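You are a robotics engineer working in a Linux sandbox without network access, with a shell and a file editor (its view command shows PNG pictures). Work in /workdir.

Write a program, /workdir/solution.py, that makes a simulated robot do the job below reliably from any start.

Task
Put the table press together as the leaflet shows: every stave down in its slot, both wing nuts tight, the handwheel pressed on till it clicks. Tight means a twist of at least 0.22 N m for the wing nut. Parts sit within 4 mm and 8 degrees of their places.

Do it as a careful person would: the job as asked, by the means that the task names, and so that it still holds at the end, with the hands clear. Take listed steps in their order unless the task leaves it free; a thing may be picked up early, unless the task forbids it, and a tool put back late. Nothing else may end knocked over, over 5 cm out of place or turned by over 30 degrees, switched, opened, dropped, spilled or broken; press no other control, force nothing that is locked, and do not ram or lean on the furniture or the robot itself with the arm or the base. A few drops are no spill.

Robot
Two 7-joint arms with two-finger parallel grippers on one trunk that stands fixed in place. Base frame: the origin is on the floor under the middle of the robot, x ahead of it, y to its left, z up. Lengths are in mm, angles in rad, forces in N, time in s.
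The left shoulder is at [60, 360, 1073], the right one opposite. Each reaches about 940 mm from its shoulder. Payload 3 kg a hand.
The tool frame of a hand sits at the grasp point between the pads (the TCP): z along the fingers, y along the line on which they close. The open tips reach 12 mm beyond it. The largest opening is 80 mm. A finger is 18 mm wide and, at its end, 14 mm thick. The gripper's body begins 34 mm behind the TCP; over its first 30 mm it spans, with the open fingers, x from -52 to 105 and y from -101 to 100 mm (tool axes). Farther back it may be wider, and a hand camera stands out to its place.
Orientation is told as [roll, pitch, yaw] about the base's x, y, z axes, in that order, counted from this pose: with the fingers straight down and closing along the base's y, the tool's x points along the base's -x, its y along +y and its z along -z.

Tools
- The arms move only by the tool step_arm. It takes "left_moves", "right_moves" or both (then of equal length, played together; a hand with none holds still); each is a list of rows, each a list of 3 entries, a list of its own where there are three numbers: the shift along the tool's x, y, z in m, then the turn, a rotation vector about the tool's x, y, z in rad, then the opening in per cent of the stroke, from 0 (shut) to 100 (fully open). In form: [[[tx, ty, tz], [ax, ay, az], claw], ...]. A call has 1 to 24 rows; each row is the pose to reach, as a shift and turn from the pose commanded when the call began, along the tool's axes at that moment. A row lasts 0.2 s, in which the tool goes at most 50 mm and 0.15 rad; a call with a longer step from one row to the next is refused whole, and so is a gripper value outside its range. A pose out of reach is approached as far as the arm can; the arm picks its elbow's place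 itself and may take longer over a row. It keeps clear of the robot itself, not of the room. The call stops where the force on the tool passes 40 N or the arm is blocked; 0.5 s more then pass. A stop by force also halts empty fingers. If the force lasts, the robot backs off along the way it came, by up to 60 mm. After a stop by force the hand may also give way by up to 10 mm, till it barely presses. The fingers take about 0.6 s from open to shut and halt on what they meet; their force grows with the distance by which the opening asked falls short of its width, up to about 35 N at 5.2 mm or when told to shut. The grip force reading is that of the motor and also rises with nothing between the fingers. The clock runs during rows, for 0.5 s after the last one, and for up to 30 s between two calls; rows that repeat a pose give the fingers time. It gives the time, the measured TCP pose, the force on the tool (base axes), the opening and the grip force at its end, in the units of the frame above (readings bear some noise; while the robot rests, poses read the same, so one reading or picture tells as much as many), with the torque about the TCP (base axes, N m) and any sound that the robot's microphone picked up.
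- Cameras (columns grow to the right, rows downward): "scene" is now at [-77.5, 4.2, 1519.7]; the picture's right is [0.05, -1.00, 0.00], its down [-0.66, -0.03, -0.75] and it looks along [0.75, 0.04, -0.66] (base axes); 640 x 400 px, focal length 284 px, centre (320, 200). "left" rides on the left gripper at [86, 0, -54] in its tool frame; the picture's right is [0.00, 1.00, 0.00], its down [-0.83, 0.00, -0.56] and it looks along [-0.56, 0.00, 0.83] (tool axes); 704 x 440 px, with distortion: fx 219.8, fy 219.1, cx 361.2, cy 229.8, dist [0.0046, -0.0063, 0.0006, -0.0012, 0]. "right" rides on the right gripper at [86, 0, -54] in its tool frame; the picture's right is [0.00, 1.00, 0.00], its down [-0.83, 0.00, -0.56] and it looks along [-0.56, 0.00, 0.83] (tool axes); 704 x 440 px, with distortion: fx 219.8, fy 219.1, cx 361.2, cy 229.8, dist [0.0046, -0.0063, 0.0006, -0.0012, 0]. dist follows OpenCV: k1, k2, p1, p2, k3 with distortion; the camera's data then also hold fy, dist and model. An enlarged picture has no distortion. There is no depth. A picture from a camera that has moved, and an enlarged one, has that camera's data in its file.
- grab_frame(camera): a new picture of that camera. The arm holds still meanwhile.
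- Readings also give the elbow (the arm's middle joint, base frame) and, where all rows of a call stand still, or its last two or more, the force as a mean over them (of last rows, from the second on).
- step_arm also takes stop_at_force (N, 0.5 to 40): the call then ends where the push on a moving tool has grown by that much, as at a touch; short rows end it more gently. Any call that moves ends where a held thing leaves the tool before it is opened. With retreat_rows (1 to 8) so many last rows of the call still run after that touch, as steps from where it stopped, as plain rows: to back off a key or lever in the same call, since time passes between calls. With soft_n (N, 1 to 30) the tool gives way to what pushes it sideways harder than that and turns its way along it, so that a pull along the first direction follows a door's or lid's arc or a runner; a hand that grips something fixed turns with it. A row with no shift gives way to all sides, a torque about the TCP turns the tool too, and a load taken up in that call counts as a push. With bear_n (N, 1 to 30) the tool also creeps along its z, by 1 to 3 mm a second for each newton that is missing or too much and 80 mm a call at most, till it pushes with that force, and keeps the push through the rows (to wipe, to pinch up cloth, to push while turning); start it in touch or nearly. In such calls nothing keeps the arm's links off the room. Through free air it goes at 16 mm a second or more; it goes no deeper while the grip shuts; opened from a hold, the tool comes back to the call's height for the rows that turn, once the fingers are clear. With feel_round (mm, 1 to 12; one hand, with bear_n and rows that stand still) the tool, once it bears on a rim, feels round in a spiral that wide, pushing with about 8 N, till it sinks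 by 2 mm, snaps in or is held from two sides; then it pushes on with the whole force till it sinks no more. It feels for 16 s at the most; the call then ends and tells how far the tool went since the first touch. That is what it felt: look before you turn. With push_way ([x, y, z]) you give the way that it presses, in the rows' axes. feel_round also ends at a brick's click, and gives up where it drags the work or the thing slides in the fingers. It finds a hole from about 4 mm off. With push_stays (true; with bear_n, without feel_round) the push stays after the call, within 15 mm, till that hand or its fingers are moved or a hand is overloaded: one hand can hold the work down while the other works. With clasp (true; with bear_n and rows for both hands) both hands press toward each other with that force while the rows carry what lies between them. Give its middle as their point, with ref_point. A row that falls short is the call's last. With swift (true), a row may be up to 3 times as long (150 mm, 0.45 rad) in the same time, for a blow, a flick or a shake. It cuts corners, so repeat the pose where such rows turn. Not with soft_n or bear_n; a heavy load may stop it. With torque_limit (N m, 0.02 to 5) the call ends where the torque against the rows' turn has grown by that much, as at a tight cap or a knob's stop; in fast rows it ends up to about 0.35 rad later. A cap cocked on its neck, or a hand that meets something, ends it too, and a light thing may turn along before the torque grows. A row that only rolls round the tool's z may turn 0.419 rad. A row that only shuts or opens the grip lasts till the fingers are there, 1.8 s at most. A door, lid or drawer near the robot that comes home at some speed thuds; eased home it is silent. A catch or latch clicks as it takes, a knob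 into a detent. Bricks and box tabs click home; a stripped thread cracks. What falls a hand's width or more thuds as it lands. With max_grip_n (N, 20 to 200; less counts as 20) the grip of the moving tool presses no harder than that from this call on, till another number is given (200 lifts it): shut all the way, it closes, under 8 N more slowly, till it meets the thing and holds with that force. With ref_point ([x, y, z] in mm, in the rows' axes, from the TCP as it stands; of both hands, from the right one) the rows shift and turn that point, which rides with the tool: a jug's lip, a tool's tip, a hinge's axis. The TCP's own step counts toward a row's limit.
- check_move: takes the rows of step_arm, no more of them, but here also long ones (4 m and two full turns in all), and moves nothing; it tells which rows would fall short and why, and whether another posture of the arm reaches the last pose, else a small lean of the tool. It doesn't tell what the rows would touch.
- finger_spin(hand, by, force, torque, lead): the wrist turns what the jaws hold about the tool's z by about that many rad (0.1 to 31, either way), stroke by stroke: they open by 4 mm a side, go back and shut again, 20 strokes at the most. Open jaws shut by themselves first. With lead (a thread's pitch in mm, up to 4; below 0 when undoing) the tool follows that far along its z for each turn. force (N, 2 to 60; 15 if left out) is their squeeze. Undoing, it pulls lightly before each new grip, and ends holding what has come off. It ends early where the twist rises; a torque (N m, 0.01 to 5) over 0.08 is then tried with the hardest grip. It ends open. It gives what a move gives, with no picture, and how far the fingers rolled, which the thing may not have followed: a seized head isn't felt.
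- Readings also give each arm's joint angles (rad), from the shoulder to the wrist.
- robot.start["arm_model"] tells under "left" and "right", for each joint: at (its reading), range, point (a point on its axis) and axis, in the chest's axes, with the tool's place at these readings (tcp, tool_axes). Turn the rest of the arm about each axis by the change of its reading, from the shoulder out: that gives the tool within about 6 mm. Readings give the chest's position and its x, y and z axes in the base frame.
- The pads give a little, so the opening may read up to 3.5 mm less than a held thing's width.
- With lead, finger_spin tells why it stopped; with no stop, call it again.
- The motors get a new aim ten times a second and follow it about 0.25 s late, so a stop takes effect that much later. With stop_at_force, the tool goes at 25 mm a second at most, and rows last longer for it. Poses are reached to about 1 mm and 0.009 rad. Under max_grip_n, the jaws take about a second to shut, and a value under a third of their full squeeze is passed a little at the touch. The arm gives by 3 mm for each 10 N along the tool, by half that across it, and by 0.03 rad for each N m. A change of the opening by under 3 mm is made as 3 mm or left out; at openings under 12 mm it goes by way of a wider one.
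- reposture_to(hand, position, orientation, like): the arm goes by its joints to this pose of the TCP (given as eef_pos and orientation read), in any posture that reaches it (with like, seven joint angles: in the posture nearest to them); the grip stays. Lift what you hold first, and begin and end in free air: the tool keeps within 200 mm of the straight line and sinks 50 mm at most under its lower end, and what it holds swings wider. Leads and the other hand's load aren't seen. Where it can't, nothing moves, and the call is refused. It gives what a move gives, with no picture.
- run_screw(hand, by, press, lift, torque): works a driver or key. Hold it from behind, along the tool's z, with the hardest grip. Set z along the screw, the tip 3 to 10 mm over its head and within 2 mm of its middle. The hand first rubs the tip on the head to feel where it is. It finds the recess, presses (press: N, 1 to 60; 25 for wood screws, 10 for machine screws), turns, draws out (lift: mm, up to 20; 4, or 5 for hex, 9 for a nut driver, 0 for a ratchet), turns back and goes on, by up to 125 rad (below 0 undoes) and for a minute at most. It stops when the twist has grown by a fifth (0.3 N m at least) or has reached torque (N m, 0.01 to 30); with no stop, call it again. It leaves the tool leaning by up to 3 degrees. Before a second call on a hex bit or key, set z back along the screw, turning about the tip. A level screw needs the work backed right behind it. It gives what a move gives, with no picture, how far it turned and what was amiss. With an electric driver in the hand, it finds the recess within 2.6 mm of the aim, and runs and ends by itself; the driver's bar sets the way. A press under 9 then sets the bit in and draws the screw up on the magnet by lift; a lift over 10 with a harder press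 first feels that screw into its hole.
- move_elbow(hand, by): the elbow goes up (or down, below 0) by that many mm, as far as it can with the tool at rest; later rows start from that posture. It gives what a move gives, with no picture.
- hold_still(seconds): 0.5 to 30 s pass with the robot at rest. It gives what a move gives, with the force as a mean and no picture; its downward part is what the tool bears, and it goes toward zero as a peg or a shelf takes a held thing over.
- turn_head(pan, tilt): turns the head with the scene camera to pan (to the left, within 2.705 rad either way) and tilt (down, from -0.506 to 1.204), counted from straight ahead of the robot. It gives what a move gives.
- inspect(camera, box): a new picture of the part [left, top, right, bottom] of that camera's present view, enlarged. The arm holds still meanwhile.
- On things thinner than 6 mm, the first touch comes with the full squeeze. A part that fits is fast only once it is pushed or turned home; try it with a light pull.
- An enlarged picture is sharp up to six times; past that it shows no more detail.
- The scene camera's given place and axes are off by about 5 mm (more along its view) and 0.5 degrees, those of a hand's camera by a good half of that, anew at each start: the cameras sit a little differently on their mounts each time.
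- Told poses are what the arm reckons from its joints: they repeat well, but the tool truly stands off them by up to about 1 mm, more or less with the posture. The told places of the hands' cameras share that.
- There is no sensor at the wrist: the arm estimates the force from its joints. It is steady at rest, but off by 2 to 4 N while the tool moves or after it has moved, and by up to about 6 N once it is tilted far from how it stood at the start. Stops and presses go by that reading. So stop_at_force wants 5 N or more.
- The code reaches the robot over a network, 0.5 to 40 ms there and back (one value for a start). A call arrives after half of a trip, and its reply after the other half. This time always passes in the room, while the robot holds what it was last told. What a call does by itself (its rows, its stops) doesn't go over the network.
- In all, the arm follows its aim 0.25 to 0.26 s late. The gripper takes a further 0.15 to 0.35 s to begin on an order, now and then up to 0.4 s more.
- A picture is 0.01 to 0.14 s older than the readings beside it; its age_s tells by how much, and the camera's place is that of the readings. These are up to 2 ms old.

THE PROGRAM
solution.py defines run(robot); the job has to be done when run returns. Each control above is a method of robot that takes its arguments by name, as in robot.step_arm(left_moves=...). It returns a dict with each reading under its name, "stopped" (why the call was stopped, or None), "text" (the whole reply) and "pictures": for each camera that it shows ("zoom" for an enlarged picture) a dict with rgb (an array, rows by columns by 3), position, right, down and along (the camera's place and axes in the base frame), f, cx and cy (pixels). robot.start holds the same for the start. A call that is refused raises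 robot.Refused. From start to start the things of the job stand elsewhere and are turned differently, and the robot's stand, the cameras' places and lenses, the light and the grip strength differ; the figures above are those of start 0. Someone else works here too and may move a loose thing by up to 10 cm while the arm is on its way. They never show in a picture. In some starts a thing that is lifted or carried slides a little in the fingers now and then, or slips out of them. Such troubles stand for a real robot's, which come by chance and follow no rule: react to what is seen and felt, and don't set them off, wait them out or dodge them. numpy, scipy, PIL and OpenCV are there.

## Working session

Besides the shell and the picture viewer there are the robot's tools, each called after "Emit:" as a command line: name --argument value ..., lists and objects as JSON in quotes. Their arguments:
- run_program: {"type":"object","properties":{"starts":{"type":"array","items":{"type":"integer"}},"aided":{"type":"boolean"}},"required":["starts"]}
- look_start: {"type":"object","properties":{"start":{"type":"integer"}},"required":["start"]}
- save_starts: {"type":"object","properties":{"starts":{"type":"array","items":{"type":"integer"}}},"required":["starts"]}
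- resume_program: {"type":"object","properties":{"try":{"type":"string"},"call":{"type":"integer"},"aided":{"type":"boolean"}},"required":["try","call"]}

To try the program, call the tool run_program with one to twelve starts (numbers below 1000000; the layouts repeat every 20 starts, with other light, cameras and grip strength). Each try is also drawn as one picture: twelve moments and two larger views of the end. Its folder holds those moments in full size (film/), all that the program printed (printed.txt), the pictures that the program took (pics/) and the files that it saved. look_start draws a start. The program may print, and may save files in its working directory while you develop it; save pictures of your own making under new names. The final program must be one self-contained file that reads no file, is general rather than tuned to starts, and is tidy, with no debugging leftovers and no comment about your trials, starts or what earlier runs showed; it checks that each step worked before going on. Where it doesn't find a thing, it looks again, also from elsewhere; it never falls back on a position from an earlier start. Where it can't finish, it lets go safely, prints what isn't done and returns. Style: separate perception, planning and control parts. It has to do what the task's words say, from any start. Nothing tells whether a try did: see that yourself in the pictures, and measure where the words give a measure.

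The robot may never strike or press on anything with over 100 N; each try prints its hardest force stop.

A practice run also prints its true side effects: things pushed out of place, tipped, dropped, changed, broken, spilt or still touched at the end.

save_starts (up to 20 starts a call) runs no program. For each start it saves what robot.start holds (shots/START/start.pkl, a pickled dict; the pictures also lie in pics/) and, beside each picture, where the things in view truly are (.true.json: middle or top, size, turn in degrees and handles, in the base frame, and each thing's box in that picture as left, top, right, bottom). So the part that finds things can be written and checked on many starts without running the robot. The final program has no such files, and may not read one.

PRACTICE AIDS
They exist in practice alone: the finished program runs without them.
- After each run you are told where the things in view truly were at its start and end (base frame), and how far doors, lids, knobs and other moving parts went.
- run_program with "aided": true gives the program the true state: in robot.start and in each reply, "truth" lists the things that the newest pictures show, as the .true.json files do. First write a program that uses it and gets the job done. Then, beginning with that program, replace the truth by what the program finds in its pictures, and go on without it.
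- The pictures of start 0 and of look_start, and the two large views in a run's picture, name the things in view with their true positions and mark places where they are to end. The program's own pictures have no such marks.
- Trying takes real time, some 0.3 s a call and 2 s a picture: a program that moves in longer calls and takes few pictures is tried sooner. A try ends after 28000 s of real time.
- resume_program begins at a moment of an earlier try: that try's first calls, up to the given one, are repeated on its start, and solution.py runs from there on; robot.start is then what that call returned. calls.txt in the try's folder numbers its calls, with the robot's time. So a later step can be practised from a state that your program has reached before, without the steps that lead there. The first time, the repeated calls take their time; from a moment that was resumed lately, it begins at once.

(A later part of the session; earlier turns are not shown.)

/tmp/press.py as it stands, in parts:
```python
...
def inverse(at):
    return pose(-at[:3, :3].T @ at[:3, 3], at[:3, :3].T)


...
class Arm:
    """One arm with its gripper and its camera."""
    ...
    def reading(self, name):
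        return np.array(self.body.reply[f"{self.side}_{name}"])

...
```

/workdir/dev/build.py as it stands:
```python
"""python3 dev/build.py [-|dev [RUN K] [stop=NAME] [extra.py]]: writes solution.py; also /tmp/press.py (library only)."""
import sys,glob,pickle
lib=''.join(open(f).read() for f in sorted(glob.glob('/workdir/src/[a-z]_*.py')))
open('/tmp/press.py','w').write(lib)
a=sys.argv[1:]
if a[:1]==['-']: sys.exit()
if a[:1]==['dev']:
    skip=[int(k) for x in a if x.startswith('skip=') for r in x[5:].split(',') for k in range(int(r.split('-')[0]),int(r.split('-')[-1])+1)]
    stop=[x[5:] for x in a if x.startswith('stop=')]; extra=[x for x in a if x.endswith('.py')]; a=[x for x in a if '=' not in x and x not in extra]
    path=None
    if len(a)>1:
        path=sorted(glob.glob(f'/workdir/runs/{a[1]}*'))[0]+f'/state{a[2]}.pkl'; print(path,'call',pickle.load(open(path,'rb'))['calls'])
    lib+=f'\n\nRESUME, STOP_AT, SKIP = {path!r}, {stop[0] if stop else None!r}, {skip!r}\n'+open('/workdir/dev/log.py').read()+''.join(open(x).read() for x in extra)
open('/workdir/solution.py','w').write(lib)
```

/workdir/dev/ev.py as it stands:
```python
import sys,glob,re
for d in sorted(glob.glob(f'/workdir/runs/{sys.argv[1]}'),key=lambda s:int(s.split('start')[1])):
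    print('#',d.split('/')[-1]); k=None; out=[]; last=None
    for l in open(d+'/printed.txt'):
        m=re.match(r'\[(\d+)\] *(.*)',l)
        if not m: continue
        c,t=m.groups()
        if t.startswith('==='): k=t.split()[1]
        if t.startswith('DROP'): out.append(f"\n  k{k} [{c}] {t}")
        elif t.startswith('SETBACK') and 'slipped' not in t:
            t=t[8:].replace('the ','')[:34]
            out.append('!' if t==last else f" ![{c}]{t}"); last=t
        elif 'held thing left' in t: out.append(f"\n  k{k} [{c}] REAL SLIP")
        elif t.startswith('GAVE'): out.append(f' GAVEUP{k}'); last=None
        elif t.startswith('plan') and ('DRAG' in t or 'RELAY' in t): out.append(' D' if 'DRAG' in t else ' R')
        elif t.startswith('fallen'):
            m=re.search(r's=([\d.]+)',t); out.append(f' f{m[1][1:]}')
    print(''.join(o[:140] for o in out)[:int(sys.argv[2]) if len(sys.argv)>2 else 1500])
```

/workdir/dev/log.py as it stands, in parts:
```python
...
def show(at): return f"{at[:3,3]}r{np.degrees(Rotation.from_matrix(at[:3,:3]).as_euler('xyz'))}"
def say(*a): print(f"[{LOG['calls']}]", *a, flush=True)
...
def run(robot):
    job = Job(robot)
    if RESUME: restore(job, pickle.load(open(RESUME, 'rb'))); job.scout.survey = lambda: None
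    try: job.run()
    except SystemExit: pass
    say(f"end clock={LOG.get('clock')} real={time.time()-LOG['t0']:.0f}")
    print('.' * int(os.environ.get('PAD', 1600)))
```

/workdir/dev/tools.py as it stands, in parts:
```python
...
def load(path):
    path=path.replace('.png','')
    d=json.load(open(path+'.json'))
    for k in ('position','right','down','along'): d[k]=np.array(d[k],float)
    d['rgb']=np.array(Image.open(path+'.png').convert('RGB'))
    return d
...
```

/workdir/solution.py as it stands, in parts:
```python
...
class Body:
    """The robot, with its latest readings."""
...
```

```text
[652]   sink True [ 2.3 -1.1  1.3]
[653]   sink True [ 2.7 -1.   1. ]
[654] STOP stopped in row 17 (right hand): the force on the tool changed by as mu snap F [-1.7 -1.9  1.9] p [ 790.6   -0.6 1021.9] w 25.3
[654]   sink True [ 3.1 -0.7 -2.9]
[661] end clock=1073.5 real=1875
....................................................................................................................................................................................................................................................................................................................................................................................................................................................................................................................................................................................................................................................................................................................................................................................................................................................................................................................................................................................................................................................................................................................................................................................................................................................................................................................................................................................................................................................................................................................................................................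............................................................................................

start 104: the program ran to its end; ended at 1136 s after 732 calls; force stops 0; side effects: none; picture: runs/031_start104/film.png
truly, at the start (base frame, mm): strainer plate middle [896.0, 489.0, 754.0], turned 119.0 degrees; hoop middle [891.0, 282.0, 755.0], turned -15.0 degrees; press head middle [925.0, -336.0, 797.0], turned -84.0 degrees; stave middle [604.0, 478.0, 798.0], turned -86.0 degrees; stave middle [607.0, 432.0, 798.0], turned -86.0 degrees; stave middle [610.0, 386.0, 798.0], turned -86.0 degrees; stave middle [613.0, 340.0, 798.0], turned -86.0 degrees; stave middle [650.0, 481.0, 798.0], turned -86.0 degrees; stave middle [653.0, 435.0, 798.0], turned -86.0 degrees; stave middle [656.0, 389.0, 798.0], turned -86.0 degrees; stave middle [659.0, 343.0, 798.0], turned -86.0 degrees; stave middle [696.0, 484.0, 798.0], turned -86.0 degrees; stave middle [699.0, 438.0, 798.0], turned -86.0 degrees; stave middle [702.0, 392.0, 798.0], turned -86.0 degrees; stave middle [705.0, 346.0, 798.0], turned -86.0 degrees; washer middle [717.0, -289.0, 762.0], turned -70.0 degrees
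truly, at the end (base frame, mm): strainer plate middle [789.0, 100.0, 797.0], turned 58.0 degrees; hoop middle [791.0, 101.0, 876.0], turned -45.0 degrees; press head middle [789.0, 101.0, 955.0], turned -90.0 degrees; stave middle [728.0, 100.0, 825.0], turned -180.0 degrees; stave middle [790.0, 163.0, 825.0], turned -90.0 degrees; stave middle [790.0, 37.0, 825.0], turned -90.0 degrees; stave middle [844.0, 69.0, 825.0], turned 150.0 degrees; stave middle [736.0, 69.0, 825.0], turned -150.0 degrees; stave middle [736.0, 132.0, 825.0], turned -30.0 degrees; stave middle [821.0, 45.0, 825.0], turned -60.0 degrees; stave middle [844.0, 131.0, 825.0], turned -150.0 degrees; stave middle [759.0, 46.0, 825.0], turned 60.0 degrees; stave middle [759.0, 154.0, 825.0], turned 120.0 degrees; stave middle [822.0, 154.0, 825.0], turned -120.0 degrees; stave middle [853.0, 100.0, 825.0], turned 180.0 degrees; washer middle [790.0, 202.0, 942.0], turned -45.0 degrees
1   0.2 -35.4] s=0.88 n=97
[702] === 19 the handwheel clock=1089.7 real=1756
[702] plan left handwheel at [657.4  10.4] h26 tilt 5 lean 0 cost 8 2s
[704]   reposture left [-0.4 -0.6  0.1  2.5  0.1  1.2 -0.4] -> [-0.2  0.   0.   2.  -0.   1.2 -0.1] 
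[708]   see handwheel d[-0.1 -0.8 -0.1]r[-0.  -0.   0.4] s=0.94 n=140
[710]   see handwheel d[-0.2 -0.1  0.1]r[-0. -0. -0.] s=0.93 n=129
[712]   shut w= 25.2 F [2.1 1.8 3.7]
[717]   held handwheel d[ 0.  -0.4 -1.1]r[ 0.1  0.2 -0.6] s=0.77 n=86 
[720]   held handwheel d[-0.2 -0.4  0.3]r[-0.5  0.4  2.7] s=0.85 n=84 
[720]   see base d[ 0.  -0.3 -0. ]r[ 0.  0. -0.] s=0.71 n=87
[723]   sink True [ 0.2 -0.   0.8]
[724]   sink True [ 0.  -0.1  0.3]
[725] STOP stopped in row 15 (left hand): the force on the tool changed by as muc snap F [4.  0.6 2.2] p [ 790.4  101.1 1022.2] w 25.2
[725]   sink True [ 0.6  0.1 -2.4]
[732] end clock=1136.1 real=1810
................................................................................................................................................................................................................................................................................................................................................................................................................................................................................................................................................................................................................................................................................................................................................................................................................................................................................................................................................................................................................................................................................................................................................................................................................................................................................................................................................................................................................................................................................................................................................................................................................................................................

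start 105: the program ran to its end; ended at 1419 s after 914 calls; force stops 0; side effects: none; picture: runs/031_start105/film.png
truly, at the start (base frame, mm): strainer plate middle [846.0, 456.0, 754.0], turned 51.0 degrees; hoop middle [923.0, 247.0, 755.0], turned -99.0 degrees; press head middle [930.0, -233.0, 797.0], turned -68.0 degrees; stave middle [692.0, 259.0, 798.0], turned -106.0 degrees; stave middle [679.0, 214.0, 798.0], turned -106.0 degrees; stave middle [667.0, 170.0, 798.0], turned -106.0 degrees; stave middle [654.0, 126.0, 798.0], turned -106.0 degrees; stave middle [736.0, 246.0, 798.0], turned -106.0 degrees; stave middle [724.0, 202.0, 798.0], turned -106.0 degrees; stave middle [711.0, 158.0, 798.0], turned -106.0 degrees; stave middle [699.0, 113.0, 798.0], turned -106.0 degrees; stave middle [780.0, 234.0, 798.0], turned -106.0 degrees; stave middle [768.0, 189.0, 798.0], turned -106.0 degrees; stave middle [755.0, 145.0, 798.0], turned -106.0 degrees; stave middle [743.0, 101.0, 798.0], turned -106.0 degrees; washer middle [717.0, -226.0, 762.0], turned -127.0 degrees
truly, at the end (base frame, mm): strainer plate middle [840.0, 0.0, 797.0], turned 21.0 degrees; hoop middle [839.0, 0.0, 876.0], turned -99.0 degrees; press head middle [840.0, 1.0, 955.0], turned -90.0 degrees; stave middle [777.0, 0.0, 825.0], turned 180.0 degrees; stave middle [840.0, 62.0, 825.0], turned -90.0 degrees; stave middle [840.0, -62.0, 825.0], turned -90.0 degrees; stave middle [871.0, 54.0, 825.0], turned -120.0 degrees; stave middle [786.0, -31.0, 825.0], turned -150.0 degrees; stave middle [809.0, -54.0, 825.0], turned -120.0 degrees; stave middle [809.0, 54.0, 825.0], turned -60.0 degrees; stave middle [894.0, -31.0, 825.0], turned -30.0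 degrees; stave middle [786.0, 32.0, 825.0], turned -30.0 degrees; stave middle [871.0, -54.0, 825.0], turned -60.0 degrees; stave middle [894.0, 31.0, 825.0], turned -150.0 degrees; stave middle [902.0, 0.0, 825.0], turned 0.0 degrees; washer middle [840.0, 102.0, 942.0], turned 180.0 degrees
0.1 -0.5] s=0.79 n=98 
[862]   held handwheel d[-0.2 -0.  -0.1]r[-0.2  0.1 -0.3] s=0.85 n=99 
[862]   see base d[ 0. -0. -0.]r[ 0.  0. -0.] s=0.04 n=10
[865]   sink True [ 1.2  0.  12. ]
[869]   sink True [ 1.3  0.1 11. ]
[873]   sink True [-2.7  1.3 14.3]
[877]   sink True [ 1.1 -0.1 11.1]
[881]   sink True [-1.4  0.3 14.3]
[887]   held handwheel d[0.9 0.2 0.3]r[ 0.6 -2.1 -0.3] s=0.84 n=96 
[890]   held handwheel d[-0.2 -0.1 -0.2]r[ 0.1 -0.1  0. ] s=0.82 n=97 
[890]   see base d[ 0.1 -0.  -0. ]r[ 0.  0. -0.] s=0.10 n=11
[893]   sink True [ 1.2 -0.3 10.6]
[897]   sink True [ 0.2  2.2 14.4]
[901]   sink True [-1.6 -1.4 14.4]
[905]   sink True [1.9 0.1 8.9]
[906]   sink True [2.3 0.3 8.9]
[907] STOP stopped in row 16 (right hand): the force on the tool changed by as mu snap F [-0.2 -2.9  1.2] p [ 841.2    0.6 1031.6] w 25.0
[907]   sink True [2.3 0.4 7.3]
[914] end clock=1418.7 real=2174
......................................................................................................................................................................................................................................................................................................................................................................................................................................................................................................................................................................................................................................................................................................................................................................................................................................................................................................................................................................................................................................................................................................................................................................................................................................................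..........................................................................................................................................................................................................................................................................................................................................................................................................

start 106: the program ran to its end; ended at 1497 s after 927 calls; force stops 0; side effects: none; picture: runs/031_start106/film.png
truly, at the start (base frame, mm): strainer plate middle [919.0, 292.0, 754.0], turned -11.0 degrees; hoop middle [874.0, 55.0, 755.0], turned 180.0 degrees; press head middle [883.0, -358.0, 797.0], turned 94.0 degrees; stave middle [604.0, 111.0, 798.0], turned -71.0 degrees; stave middle [619.0, 68.0, 798.0], turned -71.0 degrees; stave middle [634.0, 24.0, 798.0], turned -71.0 degrees; stave middle [648.0, -20.0, 798.0], turned -71.0 degrees; stave middle [648.0, 126.0, 798.0], turned -71.0 degrees; stave middle [663.0, 82.0, 798.0], turned -71.0 degrees; stave middle [677.0, 39.0, 798.0], turned -71.0 degrees; stave middle [692.0, -5.0, 798.0], turned -71.0 degrees; stave middle [692.0, 141.0, 798.0], turned -71.0 degrees; stave middle [706.0, 97.0, 798.0], turned -71.0 degrees; stave middle [721.0, 53.0, 798.0], turned -71.0 degrees; stave middle [736.0, 10.0, 798.0], turned -71.0 degrees; washer middle [677.0, -417.0, 762.0], turned -103.0 degrees
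truly, at the end (base frame, mm): strainer plate middle [790.0, -100.0, 797.0], turned -42.0 degrees; hoop middle [790.0, -99.0, 876.0], turned -178.0 degrees; press head middle [790.0, -99.0, 955.0], turned 90.0 degrees; stave middle [736.0, -132.0, 825.0], turned -150.0 degrees; stave middle [790.0, -38.0, 825.0], turned -90.0 degrees; stave middle [790.0, -163.0, 825.0], turned -90.0 degrees; stave middle [844.0, -131.0, 825.0], turned -30.0 degrees; stave middle [736.0, -69.0, 825.0], turned -30.0 degrees; stave middle [758.0, -154.0, 825.0], turned -120.0 degrees; stave middle [821.0, -154.0, 825.0], turned -60.0 degrees; stave middle [853.0, -100.0, 825.0], turned 0.0 degrees; stave middle [727.0, -100.0, 825.0], turned 0.0 degrees; stave middle [759.0, -46.0, 825.0], turned -60.0 degrees; stave middle [821.0, -46.0, 825.0], turned -121.0 degrees; stave middle [845.0, -69.0, 825.0], turned -150.0 degrees; washer middle [790.0, 2.0, 942.0], turned -15.0 degrees
 s=0.84 n=136
[898] === 18 the right wing nut clock=1421.9 real=2398
[898] plan None 4s
[898] SETBACK no arm can bring the wing nut to its place
[901]   see rack d[-1.6 -1.4 -0.2]r[ 0.  -0.1  0. ] s=0.92 n=189
[901]   see board d[-1.6 -1.4 -0.2]r[ 0.  -0.  -0.2] s=0.76 n=90
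[901]   reposture right [-0.5 -0.6  0.2  2.5  0.1  1.2 -0.4] -> [-0.2  0.   0.   2.  -0.   1.2 -0.1] 
[914]   fallen wing nut [ 653.  -504.9  760.2]r[ 90.3 -58.9  67.8] s=0.60 n=322 views=4 49s 
[914]   reposture right [-0.4 -0.6  0.1  2.5  0.   1.2 -0.3] -> [-0.2  0.   0.   2.  -0.   1.2 -0.1] 
[927]   fallen wing nut [ 652.9 -504.8  760.1]r[ 89.9 -58.8  67.5] s=0.74 n=319 views=4 15s 
[927]   see handwheel d[ 0.5  0.2 -0.1]r[-0.   0.1 -0. ] s=0.84 n=136
[927] === 18 the right wing nut clock=1497.3 real=2502
[927] plan None 3s
[927] SETBACK no arm can bring the wing nut to its place
[927] end clock=1497.3 real=2505
................................................................................................................................................................................................................................................................................................................................................................................................................................................................................................................................................................................................................................................................................................................................................................................................................................................................................................................................................................................................................................................................................................................................................................................................................................................................................................................................................................................................................................................................................................................................................................................................................................................................

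start 107: the program ran to its end; ended at 1115 s after 692 calls; force stops 0; side effects: none; picture: runs/031_start107/film.png
truly, at the start (base frame, mm): strainer plate middle [798.0, 549.0, 754.0], turned -1.0 degrees; hoop middle [835.0, 299.0, 755.0], turned 96.0 degrees; press head middle [848.0, -152.0, 797.0], turned -87.0 degrees; stave middle [591.0, 340.0, 798.0], turned -90.0 degrees; stave middle [591.0, 294.0, 798.0], turned -90.0 degrees; stave middle [591.0, 248.0, 798.0], turned -90.0 degrees; stave middle [591.0, 202.0, 798.0], turned -90.0 degrees; stave middle [637.0, 340.0, 798.0], turned -90.0 degrees; stave middle [637.0, 294.0, 798.0], turned -90.0 degrees; stave middle [637.0, 248.0, 798.0], turned -90.0 degrees; stave middle [637.0, 202.0, 798.0], turned -90.0 degrees; stave middle [683.0, 340.0, 798.0], turned -90.0 degrees; stave middle [683.0, 294.0, 798.0], turned -90.0 degrees; stave middle [683.0, 248.0, 798.0], turned -90.0 degrees; stave middle [683.0, 202.0, 798.0], turned -90.0 degrees; washer middle [640.0, -208.0, 762.0], turned -82.0 degrees
truly, at the end (base frame, mm): strainer plate middle [790.0, 49.0, 797.0], turned -46.0 degrees; hoop middle [790.0, 50.0, 876.0], turned 82.0 degrees; press head middle [789.0, 51.0, 955.0], turned -90.0 degrees; stave middle [728.0, 50.0, 825.0], turned -180.0 degrees; stave middle [790.0, 113.0, 825.0], turned -90.0 degrees; stave middle [790.0, -12.0, 825.0], turned -90.0 degrees; stave middle [821.0, -4.0, 825.0], turned -60.0 degrees; stave middle [736.0, 18.0, 825.0], turned -150.0 degrees; stave middle [736.0, 81.0, 825.0], turned -30.0 degrees; stave middle [821.0, 104.0, 825.0], turned -120.0 degrees; stave middle [844.0, 81.0, 825.0], turned -149.0 degrees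; stave middle [759.0, -4.0, 825.0], turned 60.0 degrees; stave middle [759.0, 105.0, 825.0], turned 120.0 degrees; stave middle [844.0, 19.0, 825.0], turned 150.0 degrees; stave middle [853.0, 50.0, 825.0], turned 0.0 degrees; washer middle [790.0, 152.0, 942.0], turned -135.0 degrees
 F [2.8 1.3 0.3]
[662] === 19 the handwheel clock=1069.6 real=1901
[662] plan left handwheel at [618.1   1.2] h26 tilt 10 lean 0 cost 9 1s
[664]   reposture left [-0.2 -0.6 -0.1  2.5 -0.1  1.2 -0.2] -> [-0.1  0.  -0.   2.   0.   1.2 -0.1] 
[668]   see handwheel d[ 0.2 -0.1 -0.4]r[ -0.1  -0.  -15. ] s=0.92 n=139
[670]   see handwheel d[ 0.2 -0.3 -0.1]r[-0.  -0.   0.1] s=0.94 n=131
[672]   shut w= 25.6 F [-0.5 -0.2 -1.1]
[677]   held handwheel d[ 0.2 -0.   0.2]r[0.1 0.4 0.2] s=0.80 n=85 
[680]   held handwheel d[ 0.1  0.3 -0.5]r[ 0.4  0.2 -1. ] s=0.80 n=86 
[680]   see base d[ 0.1  0.1 -0. ]r[-0.  0.  0.] s=0.66 n=17
[683]   sink True [-0.1 -0.2  1.1]
[684]   sink True [ 0.2 -0.4  1. ]
[685] STOP stopped in row 16 (left hand): the force on the tool changed by as muc snap F [-1.8 -0.1 -0.3] p [ 790.1   50.4 1021.5] w 25.6
[685]   sink True [ 0.6 -0.4 -2. ]
[692] end clock=1114.8 real=1943
..............................................................................................................................................................................................................................................................................................................................................................................................................................................................................................................................................................................................................................................................................................................................................................................................................................................................................................................................................................................................................................................................................................................................................................................................................................................................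..................................................................................................................................................................................................................................................................................................................................................................................................

start 108: the program ran to its end; ended at 1129 s after 693 calls; force stops 0; side effects: none; picture: runs/031_start108/film.png
truly, at the start (base frame, mm): strainer plate middle [792.0, 395.0, 754.0], turned 151.0 degrees; hoop middle [884.0, 194.0, 755.0], turned 82.0 degrees; press head middle [955.0, -411.0, 797.0], turned 123.0 degrees; stave middle [613.0, 274.0, 798.0], turned -95.0 degrees; stave middle [609.0, 228.0, 798.0], turned -95.0 degrees; stave middle [605.0, 182.0, 798.0], turned -95.0 degrees; stave middle [601.0, 136.0, 798.0], turned -95.0 degrees; stave middle [659.0, 270.0, 798.0], turned -95.0 degrees; stave middle [655.0, 224.0, 798.0], turned -95.0 degrees; stave middle [651.0, 178.0, 798.0], turned -95.0 degrees; stave middle [647.0, 132.0, 798.0], turned -95.0 degrees; stave middle [704.0, 266.0, 798.0], turned -95.0 degrees; stave middle [701.0, 220.0, 798.0], turned -95.0 degrees; stave middle [697.0, 175.0, 798.0], turned -95.0 degrees; stave middle [693.0, 129.0, 798.0], turned -95.0 degrees; washer middle [694.0, -382.0, 762.0], turned -106.0 degrees
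truly, at the end (base frame, mm): strainer plate middle [790.0, -50.0, 797.0], turned -119.0 degrees; hoop middle [791.0, -50.0, 876.0], turned 67.0 degrees; press head middle [790.0, -49.0, 955.0], turned 90.0 degrees; stave middle [728.0, -50.0, 825.0], turned 180.0 degrees; stave middle [790.0, 13.0, 825.0], turned -90.0 degrees; stave middle [790.0, -112.0, 825.0], turned -90.0 degrees; stave middle [821.0, 4.0, 825.0], turned -120.0 degrees; stave middle [736.0, -81.0, 825.0], turned -150.0 degrees; stave middle [759.0, -104.0, 825.0], turned -120.0 degrees; stave middle [822.0, -104.0, 825.0], turned -60.0 degrees; stave middle [844.0, -19.0, 825.0], turned -150.0 degrees; stave middle [736.0, -18.0, 825.0], turned -30.0 degrees; stave middle [758.0, 4.0, 825.0], turned 120.0 degrees; stave middle [844.0, -81.0, 825.0], turned 150.0 degrees; stave middle [853.0, -50.0, 825.0], turned 0.0 degrees; washer middle [790.0, 53.0, 942.0], turned -45.0 degrees
 -0.4 -4.2]r[  0.2   0.2 -28.6] s=0.97 n=89
[663] === 19 the handwheel clock=1085.3 real=1883
[663] plan right handwheel at [ 652.3 -228.6] h26 tilt 10 lean 0 cost 9 1s
[666]   see handwheel d[ 1.6 -1.3 -0.2]r[-0.  -0.   0.1] s=0.89 n=138
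[668]   see handwheel d[ 0.2  0.1 -0.1]r[-0.  -0.1  0. ] s=0.89 n=131
[670]   shut w= 25.2 F [-2.7 -0.1  1.6]
[675]   held handwheel d[ 0.6 -0.6 -0.4]r[ -0.5   0.3 -15.4] s=0.87 n=89 
[678]   held handwheel d[ 0.2 -0.1  0.1]r[-0.  -0.1 -0.3] s=0.90 n=88 
[681]   held handwheel d[0.3 0.1 0.2]r[-0.   0.1 -0.1] s=0.91 n=87 
[681]   see base d[-0.1 -0.7  0. ]r[ 0. -0. -0.] s=0.32 n=77
[684]   sink True [ 1.  -0.3  2.7]
[685]   sink True [ 1.5 -0.1  2.2]
[686] STOP stopped in row 17 (right hand): the force on the tool changed by as mu snap F [-6.3 -1.9  0.8] p [ 789.3  -49.7 1021.4] w 25.2
[686]   sink True [ 1.9 -0.4 -1.5]
[693] end clock=1128.6 real=1926
................................................................................................................................................................................................................................................................................................................................................................................................................................................................................................................................................................................................................................................................................................................................................................................................................................................................................................................................................................................................................................................................................................................................................................................................................................................................................................................................................................................................................................................................................................................................................................................................................................................................

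start 109: the program ran to its end; ended at 1609 s after 909 calls; force stops 0; side effects: none; picture: runs/031_start109/film.png
truly, at the start (base frame, mm): strainer plate middle [712.0, 477.0, 754.0], turned -178.0 degrees; hoop middle [919.0, 365.0, 755.0], turned 172.0 degrees; press head middle [905.0, -369.0, 797.0], turned 108.0 degrees; stave middle [611.0, 292.0, 798.0], turned -69.0 degrees; stave middle [627.0, 249.0, 798.0], turned -69.0 degrees; stave middle [644.0, 206.0, 798.0], turned -69.0 degrees; stave middle [660.0, 163.0, 798.0], turned -69.0 degrees; stave middle [654.0, 309.0, 798.0], turned -69.0 degrees; stave middle [670.0, 266.0, 798.0], turned -69.0 degrees; stave middle [687.0, 223.0, 798.0], turned -69.0 degrees; stave middle [703.0, 180.0, 798.0], turned -69.0 degrees; stave middle [697.0, 325.0, 798.0], turned -69.0 degrees; stave middle [713.0, 282.0, 798.0], turned -69.0 degrees; stave middle [730.0, 239.0, 798.0], turned -69.0 degrees; stave middle [746.0, 196.0, 798.0], turned -69.0 degrees; washer middle [664.0, -268.0, 762.0], turned -119.0 degrees
truly, at the end (base frame, mm): strainer plate middle [790.0, 50.0, 797.0], turned 150.0 degrees; hoop middle [919.0, 365.0, 755.0], turned 172.0 degrees; press head middle [905.0, -369.0, 797.0], turned 108.0 degrees; stave middle [790.0, 112.0, 825.0], turned -90.0 degrees; stave middle [790.0, -12.0, 825.0], turned -90.0 degrees; stave middle [821.0, 104.0, 825.0], turned -120.0 degrees; stave middle [844.0, 81.0, 825.0], turned -150.0 degrees; stave middle [736.0, 81.0, 825.0], turned -30.0 degrees; stave middle [659.0, 164.0, 798.0], turned -69.0 degrees; stave middle [844.0, 19.0, 825.0], turned -30.0 degrees; stave middle [853.0, 50.0, 825.0], turned -180.0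 degrees; stave middle [759.0, -4.0, 825.0], turned -120.0 degrees; stave middle [822.0, -4.0, 825.0], turned -60.0 degrees; stave middle [736.0, 19.0, 825.0], turned -150.0 degrees; stave middle [745.0, 195.0, 798.0], turned -70.0 degrees; washer middle [664.0, -268.0, 762.0], turned -119.0 degrees
 [801.0, 901.0]}
[879]   see base d[-0.4 -0.4  0. ]r[-0.   0.  -0.1] s=0.80 n=142
[882]   sink True [ 0.6 -0.5  0.5]
[888]   see stave d[-0.4  0.1 -1.1]r[-0.1  0.4 -0.3] s=1.00 n=35
[888] === 12 the stave at 180 degrees clock=1556.1 real=2922
[888] plan left stave at [758.9 104. ] h77 tilt 5 lean 0 cost 8 RELAY w9 [657.8 162.3 747.5]r[  -0.    -0.1 -159.4] 48s
[892]   shut w= 8.6 F [-0.3  2.2 -0.4]
[897]   held stave d[-0.   0.1  0. ]r[0.2 0.  0. ] s=0.67 n=51 TRUE-est [0.7 0.3 2. ] {'yaw': -69.0, 'tilt': 1, 'foot_top_z': [869.0, 969.0]}
[900]   held stave d[-0.   0.5  0. ]r[ 0.1 -0.  -0. ] s=0.70 n=51 TRUE-est [0.8 0.8 1.5] {'yaw': -69.0, 'tilt': 0, 'foot_top_z': [775.0, 875.0]}
[900]   see rack d[-0.2 -0.1 -0.1]r[-0. -0.  0.] s=0.84 n=76
[903]   sink True [ 0.7  0.6 -1.4]
[909]   see stave d[ 0.7  0.8 -1.2]r[-0.1 -0.1  0.3] s=0.97 n=44
[909] TIME/STOP
[909] end clock=1609.1 real=3000
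................................................................................................................................................................................................................................................................................................................................................................................................................................................................................................................................................................................................................................................................................................................................................................................................................................................................................................................................................................................................................................................................................................................................................................................................................................................................................................................................................................................................................................................................................................................................................................................................................................................................

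start 110: the program ran to its end; ended at 1320 s after 865 calls; force stops 0; side effects: none; picture: runs/031_start110/film.png
truly, at the start (base frame, mm): strainer plate middle [672.0, 542.0, 754.0], turned 178.0 degrees; hoop middle [832.0, 285.0, 755.0], turned 67.0 degrees; press head middle [878.0, -238.0, 797.0], turned -107.0 degrees; stave middle [595.0, 385.0, 798.0], turned -89.0 degrees; stave middle [596.0, 339.0, 798.0], turned -89.0 degrees; stave middle [597.0, 293.0, 798.0], turned -89.0 degrees; stave middle [597.0, 247.0, 798.0], turned -89.0 degrees; stave middle [641.0, 386.0, 798.0], turned -89.0 degrees; stave middle [642.0, 340.0, 798.0], turned -89.0 degrees; stave middle [643.0, 294.0, 798.0], turned -89.0 degrees; stave middle [643.0, 248.0, 798.0], turned -89.0 degrees; stave middle [687.0, 387.0, 798.0], turned -89.0 degrees; stave middle [688.0, 341.0, 798.0], turned -89.0 degrees; stave middle [689.0, 295.0, 798.0], turned -89.0 degrees; stave middle [689.0, 249.0, 798.0], turned -89.0 degrees; washer middle [659.0, -215.0, 762.0], turned -106.0 degrees
truly, at the end (base frame, mm): strainer plate middle [790.0, 50.0, 797.0], turned 133.0 degrees; hoop middle [791.0, 50.0, 876.0], turned 143.0 degrees; press head middle [790.0, 50.0, 955.0], turned -90.0 degrees; stave middle [727.0, 50.0, 825.0], turned 180.0 degrees; stave middle [790.0, 113.0, 825.0], turned -90.0 degrees; stave middle [790.0, -13.0, 825.0], turned -91.0 degrees; stave middle [821.0, 104.0, 825.0], turned -120.0 degrees; stave middle [736.0, 19.0, 825.0], turned -150.0 degrees; stave middle [736.0, 81.0, 825.0], turned -30.0 degrees; stave middle [821.0, -4.0, 825.0], turned -60.0 degrees; stave middle [844.0, 81.0, 825.0], turned -150.0 degrees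; stave middle [759.0, -4.0, 825.0], turned -120.0 degrees; stave middle [758.0, 104.0, 825.0], turned 120.0 degrees; stave middle [844.0, 19.0, 825.0], turned 150.0 degrees; stave middle [852.0, 50.0, 825.0], turned 179.0 degrees; washer middle [789.0, 152.0, 942.0], turned -180.0 degrees
eel d[ 0.8 -0.4 -0.4]r[-0. -0. -0.] s=0.94 n=140
[833]   see handwheel d[ 0.  -0.1 -0.3]r[-0.  -0.  -0.1] s=0.94 n=130
[835]   shut w= 25.2 F [-1.7 -1.5  1.4]
[839] === 19 the handwheel clock=1288.6 real=2121
[839] plan left handwheel at [614.7  51.2] h26 tilt 10 lean 0 cost 9 1s
[842]   see handwheel d[-0.2 -0.5 -0.1]r[-0.1 -0.1 30.2] s=0.95 n=138
[844]   see handwheel d[0.1 0.1 0.3]r[-0.  -0.   0.2] s=0.91 n=128
[846]   shut w= 25.2 F [ 0.4 -0.2  2.1]
[851]   held handwheel d[-0.2 -0.1  0.5]r[ 0.3  0.2 -2.3] s=0.82 n=86 
[854]   held handwheel d[ 0.2 -0.   0.1]r[ 0.  -0.  -0.3] s=0.82 n=86 
[854]   see base d[ 0.1  0.4 -0. ]r[-0.  0.  0.] s=0.68 n=71
[857]   sink True [0.9 0.  5.7]
[858] STOP stopped in row 14 (left hand): the force on the tool changed by as muc snap F [ 5.6 -0.4 -0.4] p [ 791.5   49.7 1022.7] w 25.2
[858]   sink True [ 1.6 -0.  -0.2]
[865] end clock=1320.1 real=2154
..........................................................................................................................................................................................................................................................................................................................................................................................................................................................................................................................................................................................................................................................................................................................................................................................................................................................................................................................................................................................................................................................................................................................................................................................................................................................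......................................................................................................................................................................................................................................................................................................................................................................................................
```

```bash
cd /workdir && python3 dev/ev.py '031_*' 700
```

```text
# 031_start101
 R ![225]fingers missed stave
# 031_start102
 ![199]fingers missed stave ![299]stave doesn't go in ![374]fingers missed stave!!!!
# 031_start103

# 031_start104
 R R R
# 031_start105
 ![165]stave doesn't go in R R
# 031_start106
 R
  k0 [48] REAL SLIP f.79 f.87 R D D ![528]stave doesn't go in ![591]left hand finds no free way
  k17 [773] REAL SLIP
  k18 [791] REAL SLIP f.62 f.80 R ![835]fingers missed wing nut f.59 f.70 ![869]no arm can bring wing nut to its p f.60 f.74! f.60 f.74!
# 031_start107
 ![424]right hand finds no free way
  k18 [647] REAL SLIP D
# 031_start108

  k17 [590] REAL SLIP
# 031_start109
 R R R R R R R R R R R R R
# 031_start110
 ![404]stave doesn't go in
  k13 [548] REAL SLIP f.68 f.80 D
```

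```bash
cd /workdir && grep -n -m1 "SETBACK" runs/031_start102/printed.txt; awk '/=== 6 /{f=1} f' runs/031_start102/printed.txt | head -60 | cut -c1-190
```

```text
91:[199] SETBACK the fingers missed the stave
[188] === 6 the stave at -90 degrees clock=311.5 real=739
[188] plan left stave at [599.9 296.1] h77 tilt 60 lean 0 cost 33 241s
[192]   see rack d[ 0.1 -0.4  0.2]r[-0.1 -0.  -0.1] s=0.78 n=331
[194]   see rack d[-0.2  1.4 -0. ]r[-0.  0.  0.] s=0.78 n=352
[198]   shut w= 0.0 F [ 0.8 -0.1 -0.5]
[199] SETBACK the fingers missed the stave
[207]   see rack d[-0.5  1.4 -0.1]r[-0.  -0.1  0.3] s=0.66 n=527
[207]   see board d[ 0.3  0.4 -0.1]r[ 0.  0. -0.] s=0.68 n=430
[207]   see hoop d[ 0.5  0.9 -0.1]r[-0.   0.1  0. ] s=0.76 n=127
[207]   see handwheel d[-1.  -1.3 -0.2]r[0.  0.  0.2] s=0.82 n=138
[207]   see press head d[ 0.9 -0.9 -0.5]r[-0.  -0.   0.1] s=0.79 n=166
[207] === 6 the stave at -90 degrees clock=364.6 real=1034
[207] plan left stave at [600.  295.7] h77 tilt 60 lean 0 cost 33 174s
[211]   see rack d[-0.7 -0.8 -0.2]r[-0.1 -0.  -0. ] s=0.81 n=455
[213]   see rack d[0.4 0.4 0.1]r[-0.  0. -0.] s=0.82 n=399
[215]   shut w= 8.0 F [ 0.  -1.3 -0.1]
[220]   held stave d[ 0.  -0.1  0.1]r[0.1 0.  0. ] s=0.58 n=24 TRUE-est [  0.7   1.2 -30.6] {'yaw': -90.0, 'tilt': 1, 'foot_top_z': [859.0, 960.0]}
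[223]   held stave d[-0.  0.  0.]r[-0. -0.  0.] s=0.42 n=24 TRUE-est [ -0.6   0.5 -30.6] {'yaw': -90.0, 'tilt': 0, 'foot_top_z': [775.0, 875.0]}
[223]   see base d[ 0.5 -0.1  0.5]r[ 0.  -0.  -0.1] s=0.65 n=214
[226]   sink True [ 0.1 -0.8 28.8]
[230]   sink True [-1.   0.7 29. ]
[234]   sink True [ 0.5  0.4 28.9]
[238]   sink True [ 1.1  0.2 28.9]
[242]   sink True [-0.   0.7 28.7]
[248]   held stave d[-0.  -0.1  0.1]r[ 0.1 -0.   0. ] s=0.54 n=24 TRUE-est [  0.6  -0.  -26.2] {'yaw': -90.0, 'tilt': 1, 'foot_top_z': [865.0, 965.0]}
[251]   held stave d[-0. -0. -0.]r[ 0.1 -0.  -0. ] s=0.43 n=25 TRUE-est [  0.8  -0.2 -25.5] {'yaw': -90.0, 'tilt': 1, 'foot_top_z': [775.0, 875.0]}
[251]   see base d[0.3 0.4 0.2]r[ 0.  -0.  -0.1] s=0.62 n=212
[254]   sink True [-0.4 -0.3 28.3]
[258]   sink True [-0.6 -0.6 28.3]
[262]   sink True [-0.  -0.5 28.2]
[266]   sink True [-1.   1.3 28.2]
[270]   sink True [ 0.5  0.2 28.1]
[276]   held stave d[ 0.  -0.1  0. ]r[ 0.  0. -0.] s=0.57 n=26 TRUE-est [  0.6  -0.8 -25.8] {'yaw': -90.0, 'tilt': 1, 'foot_top_z': [866.0, 967.0]}
[279]   held stave d[-0.  0. -0.]r[ 0.1 -0.   0. ] s=0.57 n=26 TRUE-est [  0.4  -0.  -25.2] {'yaw': -90.0, 'tilt': 1, 'foot_top_z': [775.0, 875.0]}
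[279]   see base d[0.1 0.4 0.4]r[ 0.   0.  -0.1] s=0.61 n=214
[282]   sink True [ 0.3 -2.  27.7]
[286]   sink True [-0.   0.4 27.6]
[290]   sink True [-1.6  1.6 27.9]
[294]   sink True [-0.1 -0.3 27.7]
[298]   sink True [ 0.6  0.1 27.4]
[299] SETBACK the stave doesn't go in
[304]   held stave d[ -0.    0.  -21.1]r[ 0. -0. -0.] s=1.00 n=12 TRUE-est [-0.3  0.2 -2.8] {'yaw': -92.0, 'tilt': 0, 'foot_top_z': [841.0, 941.0]}
[307]   held stave d[ -0.1   0.1 -18. ]r[ 0.  0. -0.] s=0.95 n=13 TRUE-est [-0.1 -0.5 14.8] {'yaw': -92.0, 'tilt': 1, 'foot_top_z': [864.0, 965.0]}
[310]   held stave d[-0.1 -0.  -0. ]r[-0.  0. -0.] s=0.82 n=13 TRUE-est [ 0.4 -0.2 15.3] {'yaw': -92.0, 'tilt': 1, 'foot_top_z': [882.0, 982.0]}
[313]   held stave d[-0. -0. -0.]r[-0.  0. -0.] s=0.84 n=13 TRUE-est [ 0.1 -0.7 15.1] {'yaw': -92.0, 'tilt': 0, 'foot_top_z': [788.0, 888.0]}
[313]   see rack d[0.5 0.2 0.2]r[ 0.  0. -0.] s=0.75 n=68
[316]   sink False [ 0.1  0.6 -7.1]
[322]   see stave d[-0.3 -1.5 -0.5]r[-0.3  1.  -0.3] s=0.99 n=49
[328]   see rack d[0.1 1.9 0.2]r[ 0.  -0.1  0.3] s=0.63 n=528
[328]   see board d[ 0.3  0.3 -0.1]r[ 0.   0.  -0.1] s=0.66 n=430
[328]   see hoop d[ 0.5  0.7 -0.1]r[-0.   0.1  0. ] s=0.79 n=127
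[328]   see handwheel d[-1.1 -1.4 -0.2]r[0.  0.  0.2] s=0.81 n=138
[328]   see press head d[ 0.9 -0.8 -0.5]r[-0.  -0.   0.1] s=0.79 n=166
[328] === 6 the stave at -90 degrees clock=523.6 real=1381
[328] plan right stave at [597.9 249. ] h77 tilt 60 lean 0 cost 30 76s
[328]   reposture right [-0.1 -0.6 -0.2  2.5 -0.1  1.2 -0.2] -> [-0.1  0.  -0.1  2.   0.   1.2 -0.1] 
[333]   see rack d[2.6 1.4 1.2]r[ 0.1 -0.   0.5] s=0.70 n=443
[335]   see rack d[-0.9  0.8  1.4]r[ 0.  -0.  -0.1] s=0.70 n=420
[337]   shut w= 8.5 F [ 0.5 -1.   0.7]
[342]   held stave d[-0.1  0.   0. ]r[-0.1  0.  -0. ] s=0.93 n=46 TRUE-est [-2.4  0.   1.5] {'yaw': -90.0, 'tilt': 0, 'foot_top_z': [894.0, 994.0]}
```

```bash
cd /workdir && ls runs/031_start102 | head -30; sed -n '192,199p;211,216p' runs/031_start102/calls.txt | cut -c1-330; grep -n "falls short" runs/031_start10*/printed.txt | cut -c1-420 | head -20
```

```text
calls.txt
film
film.png
held.pkl
pics
printed.txt
solution.py
state0.pkl
state1.pkl
state2.pkl
state3.pkl
state4.pkl
state5.pkl
state6.pkl
state7.pkl
192 346.9 s inspect
193 348.5 s step_arm
194 348.5 s inspect
195 350.6 s step_arm
196 351.9 s step_arm
197 353.2 s step_arm
198 354.3 s step_arm
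199 355.4 s step_arm
211 405.0 s inspect
212 406.9 s step_arm
213 406.9 s inspect
214 408.8 s step_arm
215 409.7 s step_arm
216 410.8 s step_arm
```

```bash
cd /workdir && grep -h "plan " runs/031_start10[129]/printed.txt | awk '{t=$NF; sub("s","",t); if (t+0>25) print}' | cut -c1-150; grep -h -B6 "SETBACK the fingers missed" runs/031_start101/printed.txt | cut -c1-170
```

```text
[214] plan left stave at [634.5 318.2] h77 tilt 60 lean 0 cost 33 131s
[233] plan left stave at [635.9 318.3] h77 tilt 60 lean 0 cost 33 171s
[261] plan left stave at [629.7 364.2] h77 tilt 60 lean 0 cost 33 98s
[89] plan left stave at [643.7 248.6] h77 tilt 5 lean 27 cost 31 26s
[114] plan left stave at [691.7 293.7] h77 tilt 0 lean 21 cost 28 41s
[163] plan left stave at [645.2 294.7] h77 tilt 5 lean 18 cost 28 30s
[188] plan left stave at [599.9 296.1] h77 tilt 60 lean 0 cost 33 241s
[207] plan left stave at [600.  295.7] h77 tilt 60 lean 0 cost 33 174s
[328] plan right stave at [597.9 249. ] h77 tilt 60 lean 0 cost 30 76s
[362] plan left stave at [603.  341.8] h77 tilt 60 lean 0 cost 34 43s
[396] plan left stave at [600.4 343.1] h77 tilt 60 lean 0 cost 34 39s
[64] plan left stave at [702.8 179.8] h77 tilt 10 lean 12 cost 26 26s
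[114] plan left stave at [685.9 222.5] h77 tilt 0 lean 21 cost 28 51s
[163] plan left stave at [713.2 282. ] h77 tilt 5 lean 18 cost 28 38s
[188] plan right stave at [627.  248.8] h77 tilt 60 lean 0 cost 32 263s
[216] plan left stave at [612.4 292.2] h77 tilt 60 lean 0 cost 29 148s
[342] plan left stave at [759.1 103.4] h77 tilt 5 lean 0 cost 9 RELAY w9 [660.1 163.3 747.4]r[   0.    -0.1 -159.2] 117s
[387] plan left stave at [758.9 103.5] h77 tilt 5 lean 0 cost 9 RELAY w9 [659.  163.  747.4]r[   0.    -0.1 -159.4] 119s
[432] plan left stave at [758.8 103.8] h77 tilt 5 lean 0 cost 9 RELAY w9 [659.3 162.6 747.6]r[   0.    -0.1 -159.1] 75s
[477] plan left stave at [759.1 103.5] h77 tilt 5 lean 0 cost 9 RELAY w9 [659.4 162.2 747.6]r[   0.    -0.1 -159.1] 51s
[522] plan left stave at [759.1 103.4] h77 tilt 5 lean 0 cost 9 RELAY w9 [659.2 162.4 747.7]r[   0.    -0.1 -159.1] 63s
[570] plan left stave at [759.1 103.3] h77 tilt 5 lean 0 cost 8 RELAY w9 [658.6 162.6 747.6]r[   0.    -0.1 -159.5] 59s
[615] plan left stave at [759.  103.4] h77 tilt 5 lean 0 cost 8 RELAY w9 [658.6 162.6 747.5]r[   0.    -0.1 -159.4] 61s
[660] plan left stave at [758.8 104.1] h77 tilt 5 lean 0 cost 9 RELAY w9 [658.9 162.4 747.5]r[  -0.    -0.1 -159.2] 52s
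[705] plan left stave at [758.8 104. ] h77 tilt 5 lean 0 cost 9 RELAY w9 [658.4 162.8 747.4]r[   0.    -0.1 -159.5] 47s
[750] plan left stave at [759.  103.6] h77 tilt 5 lean 0 cost 8 RELAY w9 [658.1 162.6 747.5]r[   0.    -0.1 -159.6] 37s
[798] plan left stave at [758.9 103.7] h77 tilt 5 lean 0 cost 8 RELAY w9 [658.3 162.3 747.4]r[   0.    -0.1 -159.4] 47s
[843] plan left stave at [758.9 104. ] h77 tilt 5 lean 0 cost 8 RELAY w9 [657.9 162.5 747.4]r[   0.    -0.1 -159.7] 51s
[888] plan left stave at [758.9 104. ] h77 tilt 5 lean 0 cost 8 RELAY w9 [657.8 162.3 747.5]r[  -0.    -0.1 -159.4] 48s
[214]   see stave d[-0.9 -0.2 -9.6]r[-0.1  0.   0.8] s=0.79 n=49
[214] === 6 the stave at -90 degrees clock=329.4 real=679
[214] plan left stave at [634.5 318.2] h77 tilt 60 lean 0 cost 33 131s
[218]   see rack d[1.3 0.  0.3]r[-0.  -0.   0.1] s=0.71 n=485
[220]   see rack d[-0.4  0.6  0.2]r[-0. -0. -0.] s=0.72 n=486
[224]   shut w= 0.0 F [-0.1 -0.4  1. ]
[225] SETBACK the fingers missed the stave
```

```bash
cd /workdir && cat > dev/verbose.py <<'EOF'
# development only: prints every move's outcome
_vplay = Arm.play
def vplay(self, poses, **o):
    r = _vplay(self, poses, **o)
    if poses: say('   play', self.side[0], len(poses), show(inverse(poses[-1]) @ self.tool), (r or '')[:90], 'F', self.reading('wrist_force'), self.reading('joint angles').round(2).tolist())
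    return r
Arm.play = vplay
MAX_SETBACKS = 0
EOF
python3 dev/build.py dev 031_start102 6 dev/verbose.py; python3 - <<'EOF'
import pickle
d=pickle.load(open('/workdir/shots/0/start.pkl','rb'))
for j in d['arm_model']['left']['joints'] if 'joints' in d['arm_model']['left'] else d['arm_model']['left'].items(): print(j)
print({k:v for k,v in d['arm_model']['left'].items() if k!='joints'})
EOF
```

```text
/workdir/runs/031_start102/state6.pkl call 188
('at', [-0.01169, -0.33091, -0.04276, 2.13349, -0.01431, 1.33867, -0.04835])
('range', [[-2.86234, 2.86234], [-1.72788, 1.72788], [-2.86234, 2.86234], [0.10472, 3.03687], [-2.86234, 2.86234], [-0.57596, 3.12414], [-3.64774, 2.07694]])
('point', [[60.0, 360.0, 0.0], [60.0, 360.0, 0.0], [-42.7, 358.8, 298.9], [35.2, 363.2, 325.6], [427.4, 383.6, 317.6], [427.4, 383.6, 317.6], [515.3, 387.9, 210.6]])
('axis', [[0.0, 0.0, -1.0], [-0.0117, 0.9999, 0.0], [0.3249, 0.0038, -0.9457], [-0.0521, 0.9985, -0.0139], [-0.9721, -0.0475, 0.2299], [-0.0488, 0.9988, 0.0], [-0.0001, 0.0, 1.0]])
('slides', [False, False, False, False, False, False, False])
('tcp', [515.3, 387.9, 110.6])
('tool_axes', [[-1.0, -0.0004, -0.0001], [-0.0004, 1.0, 0.0], [0.0001, 0.0, -1.0]])
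{'at': [-0.01169, -0.33091, -0.04276, 2.13349, -0.01431, 1.33867, -0.04835], 'range': [[-2.86234, 2.86234], [-1.72788, 1.72788], [-2.86234, 2.86234], [0.10472, 3.03687], [-2.86234, 2.86234], [-0.57596, 3.12414], [-3.64774, 2.07694]], 'point': [[60.0, 360.0, 0.0], [60.0, 360.0, 0.0], [-42.7, 358.8, 298.9], [35.2, 363.2, 325.6], [427.4, 383.6, 317.6], [427.4, 383.6, 317.6], [515.3, 387.9, 210.6]], 'axis': [[0.0, 0.0, -1.0], [-0.0117, 0.9999, 0.0], [0.3249, 0.0038, -0.9457], [-0.0521, 0.9985, -0.0139], [-0.9721, -0.0475, 0.2299], [-0.0488, 0.9988, 0.0], [-0.0001, 0.0, 1.0]], 'slides': [False, False, False, False, False, False, False], 'tcp': [515.3, 387.9, 110.6], 'tool_axes': [[-1.0, -0.0004, -0.0001], [-0.0004, 1.0, 0.0], [0.0001, 0.0, -1.0]]}
```

Emit:
resume_program --try "031_start102" --call 188 --aided true

```text
start 102: the program ran to its end; ended at 355 s after 11 calls; force stops 0; side effects: none; picture: runs/032_start102/film.png
truly, at the start (base frame, mm): strainer plate middle [768.0, 515.0, 754.0], turned 134.0 degrees; hoop middle [893.0, 301.0, 755.0], turned -143.0 degrees; press head middle [846.0, -248.0, 797.0], turned -93.0 degrees; stave middle [602.0, 388.0, 798.0], turned -92.0 degrees; stave middle [601.0, 342.0, 798.0], turned -92.0 degrees; stave middle [600.0, 296.0, 798.0], turned -92.0 degrees; stave middle [599.0, 250.0, 798.0], turned -92.0 degrees; stave middle [648.0, 387.0, 798.0], turned -92.0 degrees; stave middle [647.0, 341.0, 798.0], turned -92.0 degrees; stave middle [646.0, 295.0, 798.0], turned -92.0 degrees; stave middle [645.0, 249.0, 798.0], turned -92.0 degrees; stave middle [694.0, 385.0, 798.0], turned -92.0 degrees; stave middle [693.0, 339.0, 798.0], turned -92.0 degrees; stave middle [692.0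, 293.0, 798.0], turned -92.0 degrees; stave middle [691.0, 247.0, 798.0], turned -92.0 degrees; washer middle [621.0, -192.0, 762.0], turned -86.0 degrees
truly, at the end (base frame, mm): strainer plate middle [790.0, 50.0, 797.0], turned 104.0 degrees; hoop middle [893.0, 301.0, 755.0], turned -143.0 degrees; press head middle [846.0, -248.0, 797.0], turned -93.0 degrees; stave middle [603.0, 388.0, 798.0], turned -92.0 degrees; stave middle [601.0, 342.0, 798.0], turned -92.0 degrees; stave middle [600.0, 296.0, 798.0], turned -92.0 degrees; stave middle [822.0, 104.0, 825.0], turned -120.0 degrees; stave middle [649.0, 387.0, 798.0], turned -92.0 degrees; stave middle [647.0, 341.0, 798.0], turned -92.0 degrees; stave middle [821.0, -4.0, 825.0], turned -59.0 degrees; stave middle [844.0, 81.0, 825.0], turned -149.0 degrees; stave middle [695.0, 385.0, 798.0], turned -92.0 degrees; stave middle [693.0, 339.0, 798.0], turned -92.0 degrees; stave middle [844.0, 18.0, 825.0], turned 150.0 degrees; stave middle [853.0, 50.0, 825.0], turned 180.0 degrees; washer middle [621.0, -192.0, 762.0], turned -86.0 degrees
599.9 296.1] h77 tilt 60 lean 0 cost 33 34s
[191]    play l 28 [55.  73.3 45.8]r[  8.6  -9.  -57.9]  F [ 1.5 -1.  -1.1] [0.97, 0.49, -0.75, 2.51, -0.16, -0.57, -1.61]
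[192]   see rack d[ 0.   0.1 -0.2]r[-0.  0.  0.] s=0.77 n=332
[193]    play l 13 [54.5 71.1  1. ]r[  8.4  -8.8 -56. ]  F [1.1 0.1 0.1] [0.84, 0.44, -0.58, 2.52, -0.0, -0.57, -1.82]
[194]   see rack d[-0.1  1.  -0.2]r[-0. -0.  0.] s=0.76 n=352
[197]    play l 71 [ 82.7  69.  -19.1]r[  8.4  -9.3 -50.3]  F [ 0.2 -1.5  0.5] [0.92, 0.47, -0.66, 2.52, -0.03, -0.57, -1.86]
[198]    play l 1 [ 82.8  68.9 -18.9]r[  8.4  -9.3 -50.3]  F [ 0.2 -1.4  0.4] [0.91, 0.48, -0.66, 2.52, -0.03, -0.57, -1.86]
[198]   shut w= 0.0 F [ 0.2 -1.4  0.4]
[199]    play l 1 [ 82.8  68.9 -18.9]r[  8.4  -9.3 -50.3]  F [ 0.2 -1.3  0.3] [0.91, 0.47, -0.66, 2.52, -0.03, -0.57, -1.86]
[199] SETBACK the fingers missed the stave
[199] end clock=355.0 real=229
................................................................................................................................................................................................................................................................................................................................................................................................................................................................................................................................................................................................................................................................................................................................................................................................................................................................................................................................................................................................................................................................................................................................................................................................................................................................................................................................................................................................................................................................................................................................................................................................................................................................
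```

```bash
cd /workdir && cat > dev/verbose2.py <<'EOF'
_ask2 = Body.ask
def ask2(self, name, **k):
    r = _ask2(self, name, **k)
    if name in ('check_move', 'step_arm'):
        usual = ('pos', 'orient', 'force', 'torque', 'width', 'joint', 'elbow', 'chest', 'pictures', 'truth', 'text', 'clock', 'head')
        say('   ', name, len(k.get('left_moves') or k.get('right_moves')), {a: b for a, b in r.items() if not any(u in a for u in usual)}, '| aim', show(self.arms['left'].aim), '| TEXT', r['text'][:260].replace('\n', ' / '))
    return r
Body.ask = ask2
_travel = Arm.travel
def travel(self, things, end):
    say('travel', show(self.aim), show(end), self.reading('joint angles').round(2).tolist()); return _travel(self, things, end)
Arm.travel = travel
EOF
python3 dev/build.py dev 031_start102 6 dev/verbose.py dev/verbose2.py && sed -i "s/os.environ.get('PAD', 1600)/os.environ.get('PAD', 3000)/" dev/log.py solution.py
```

```text
/workdir/runs/031_start102/state6.pkl call 188
```

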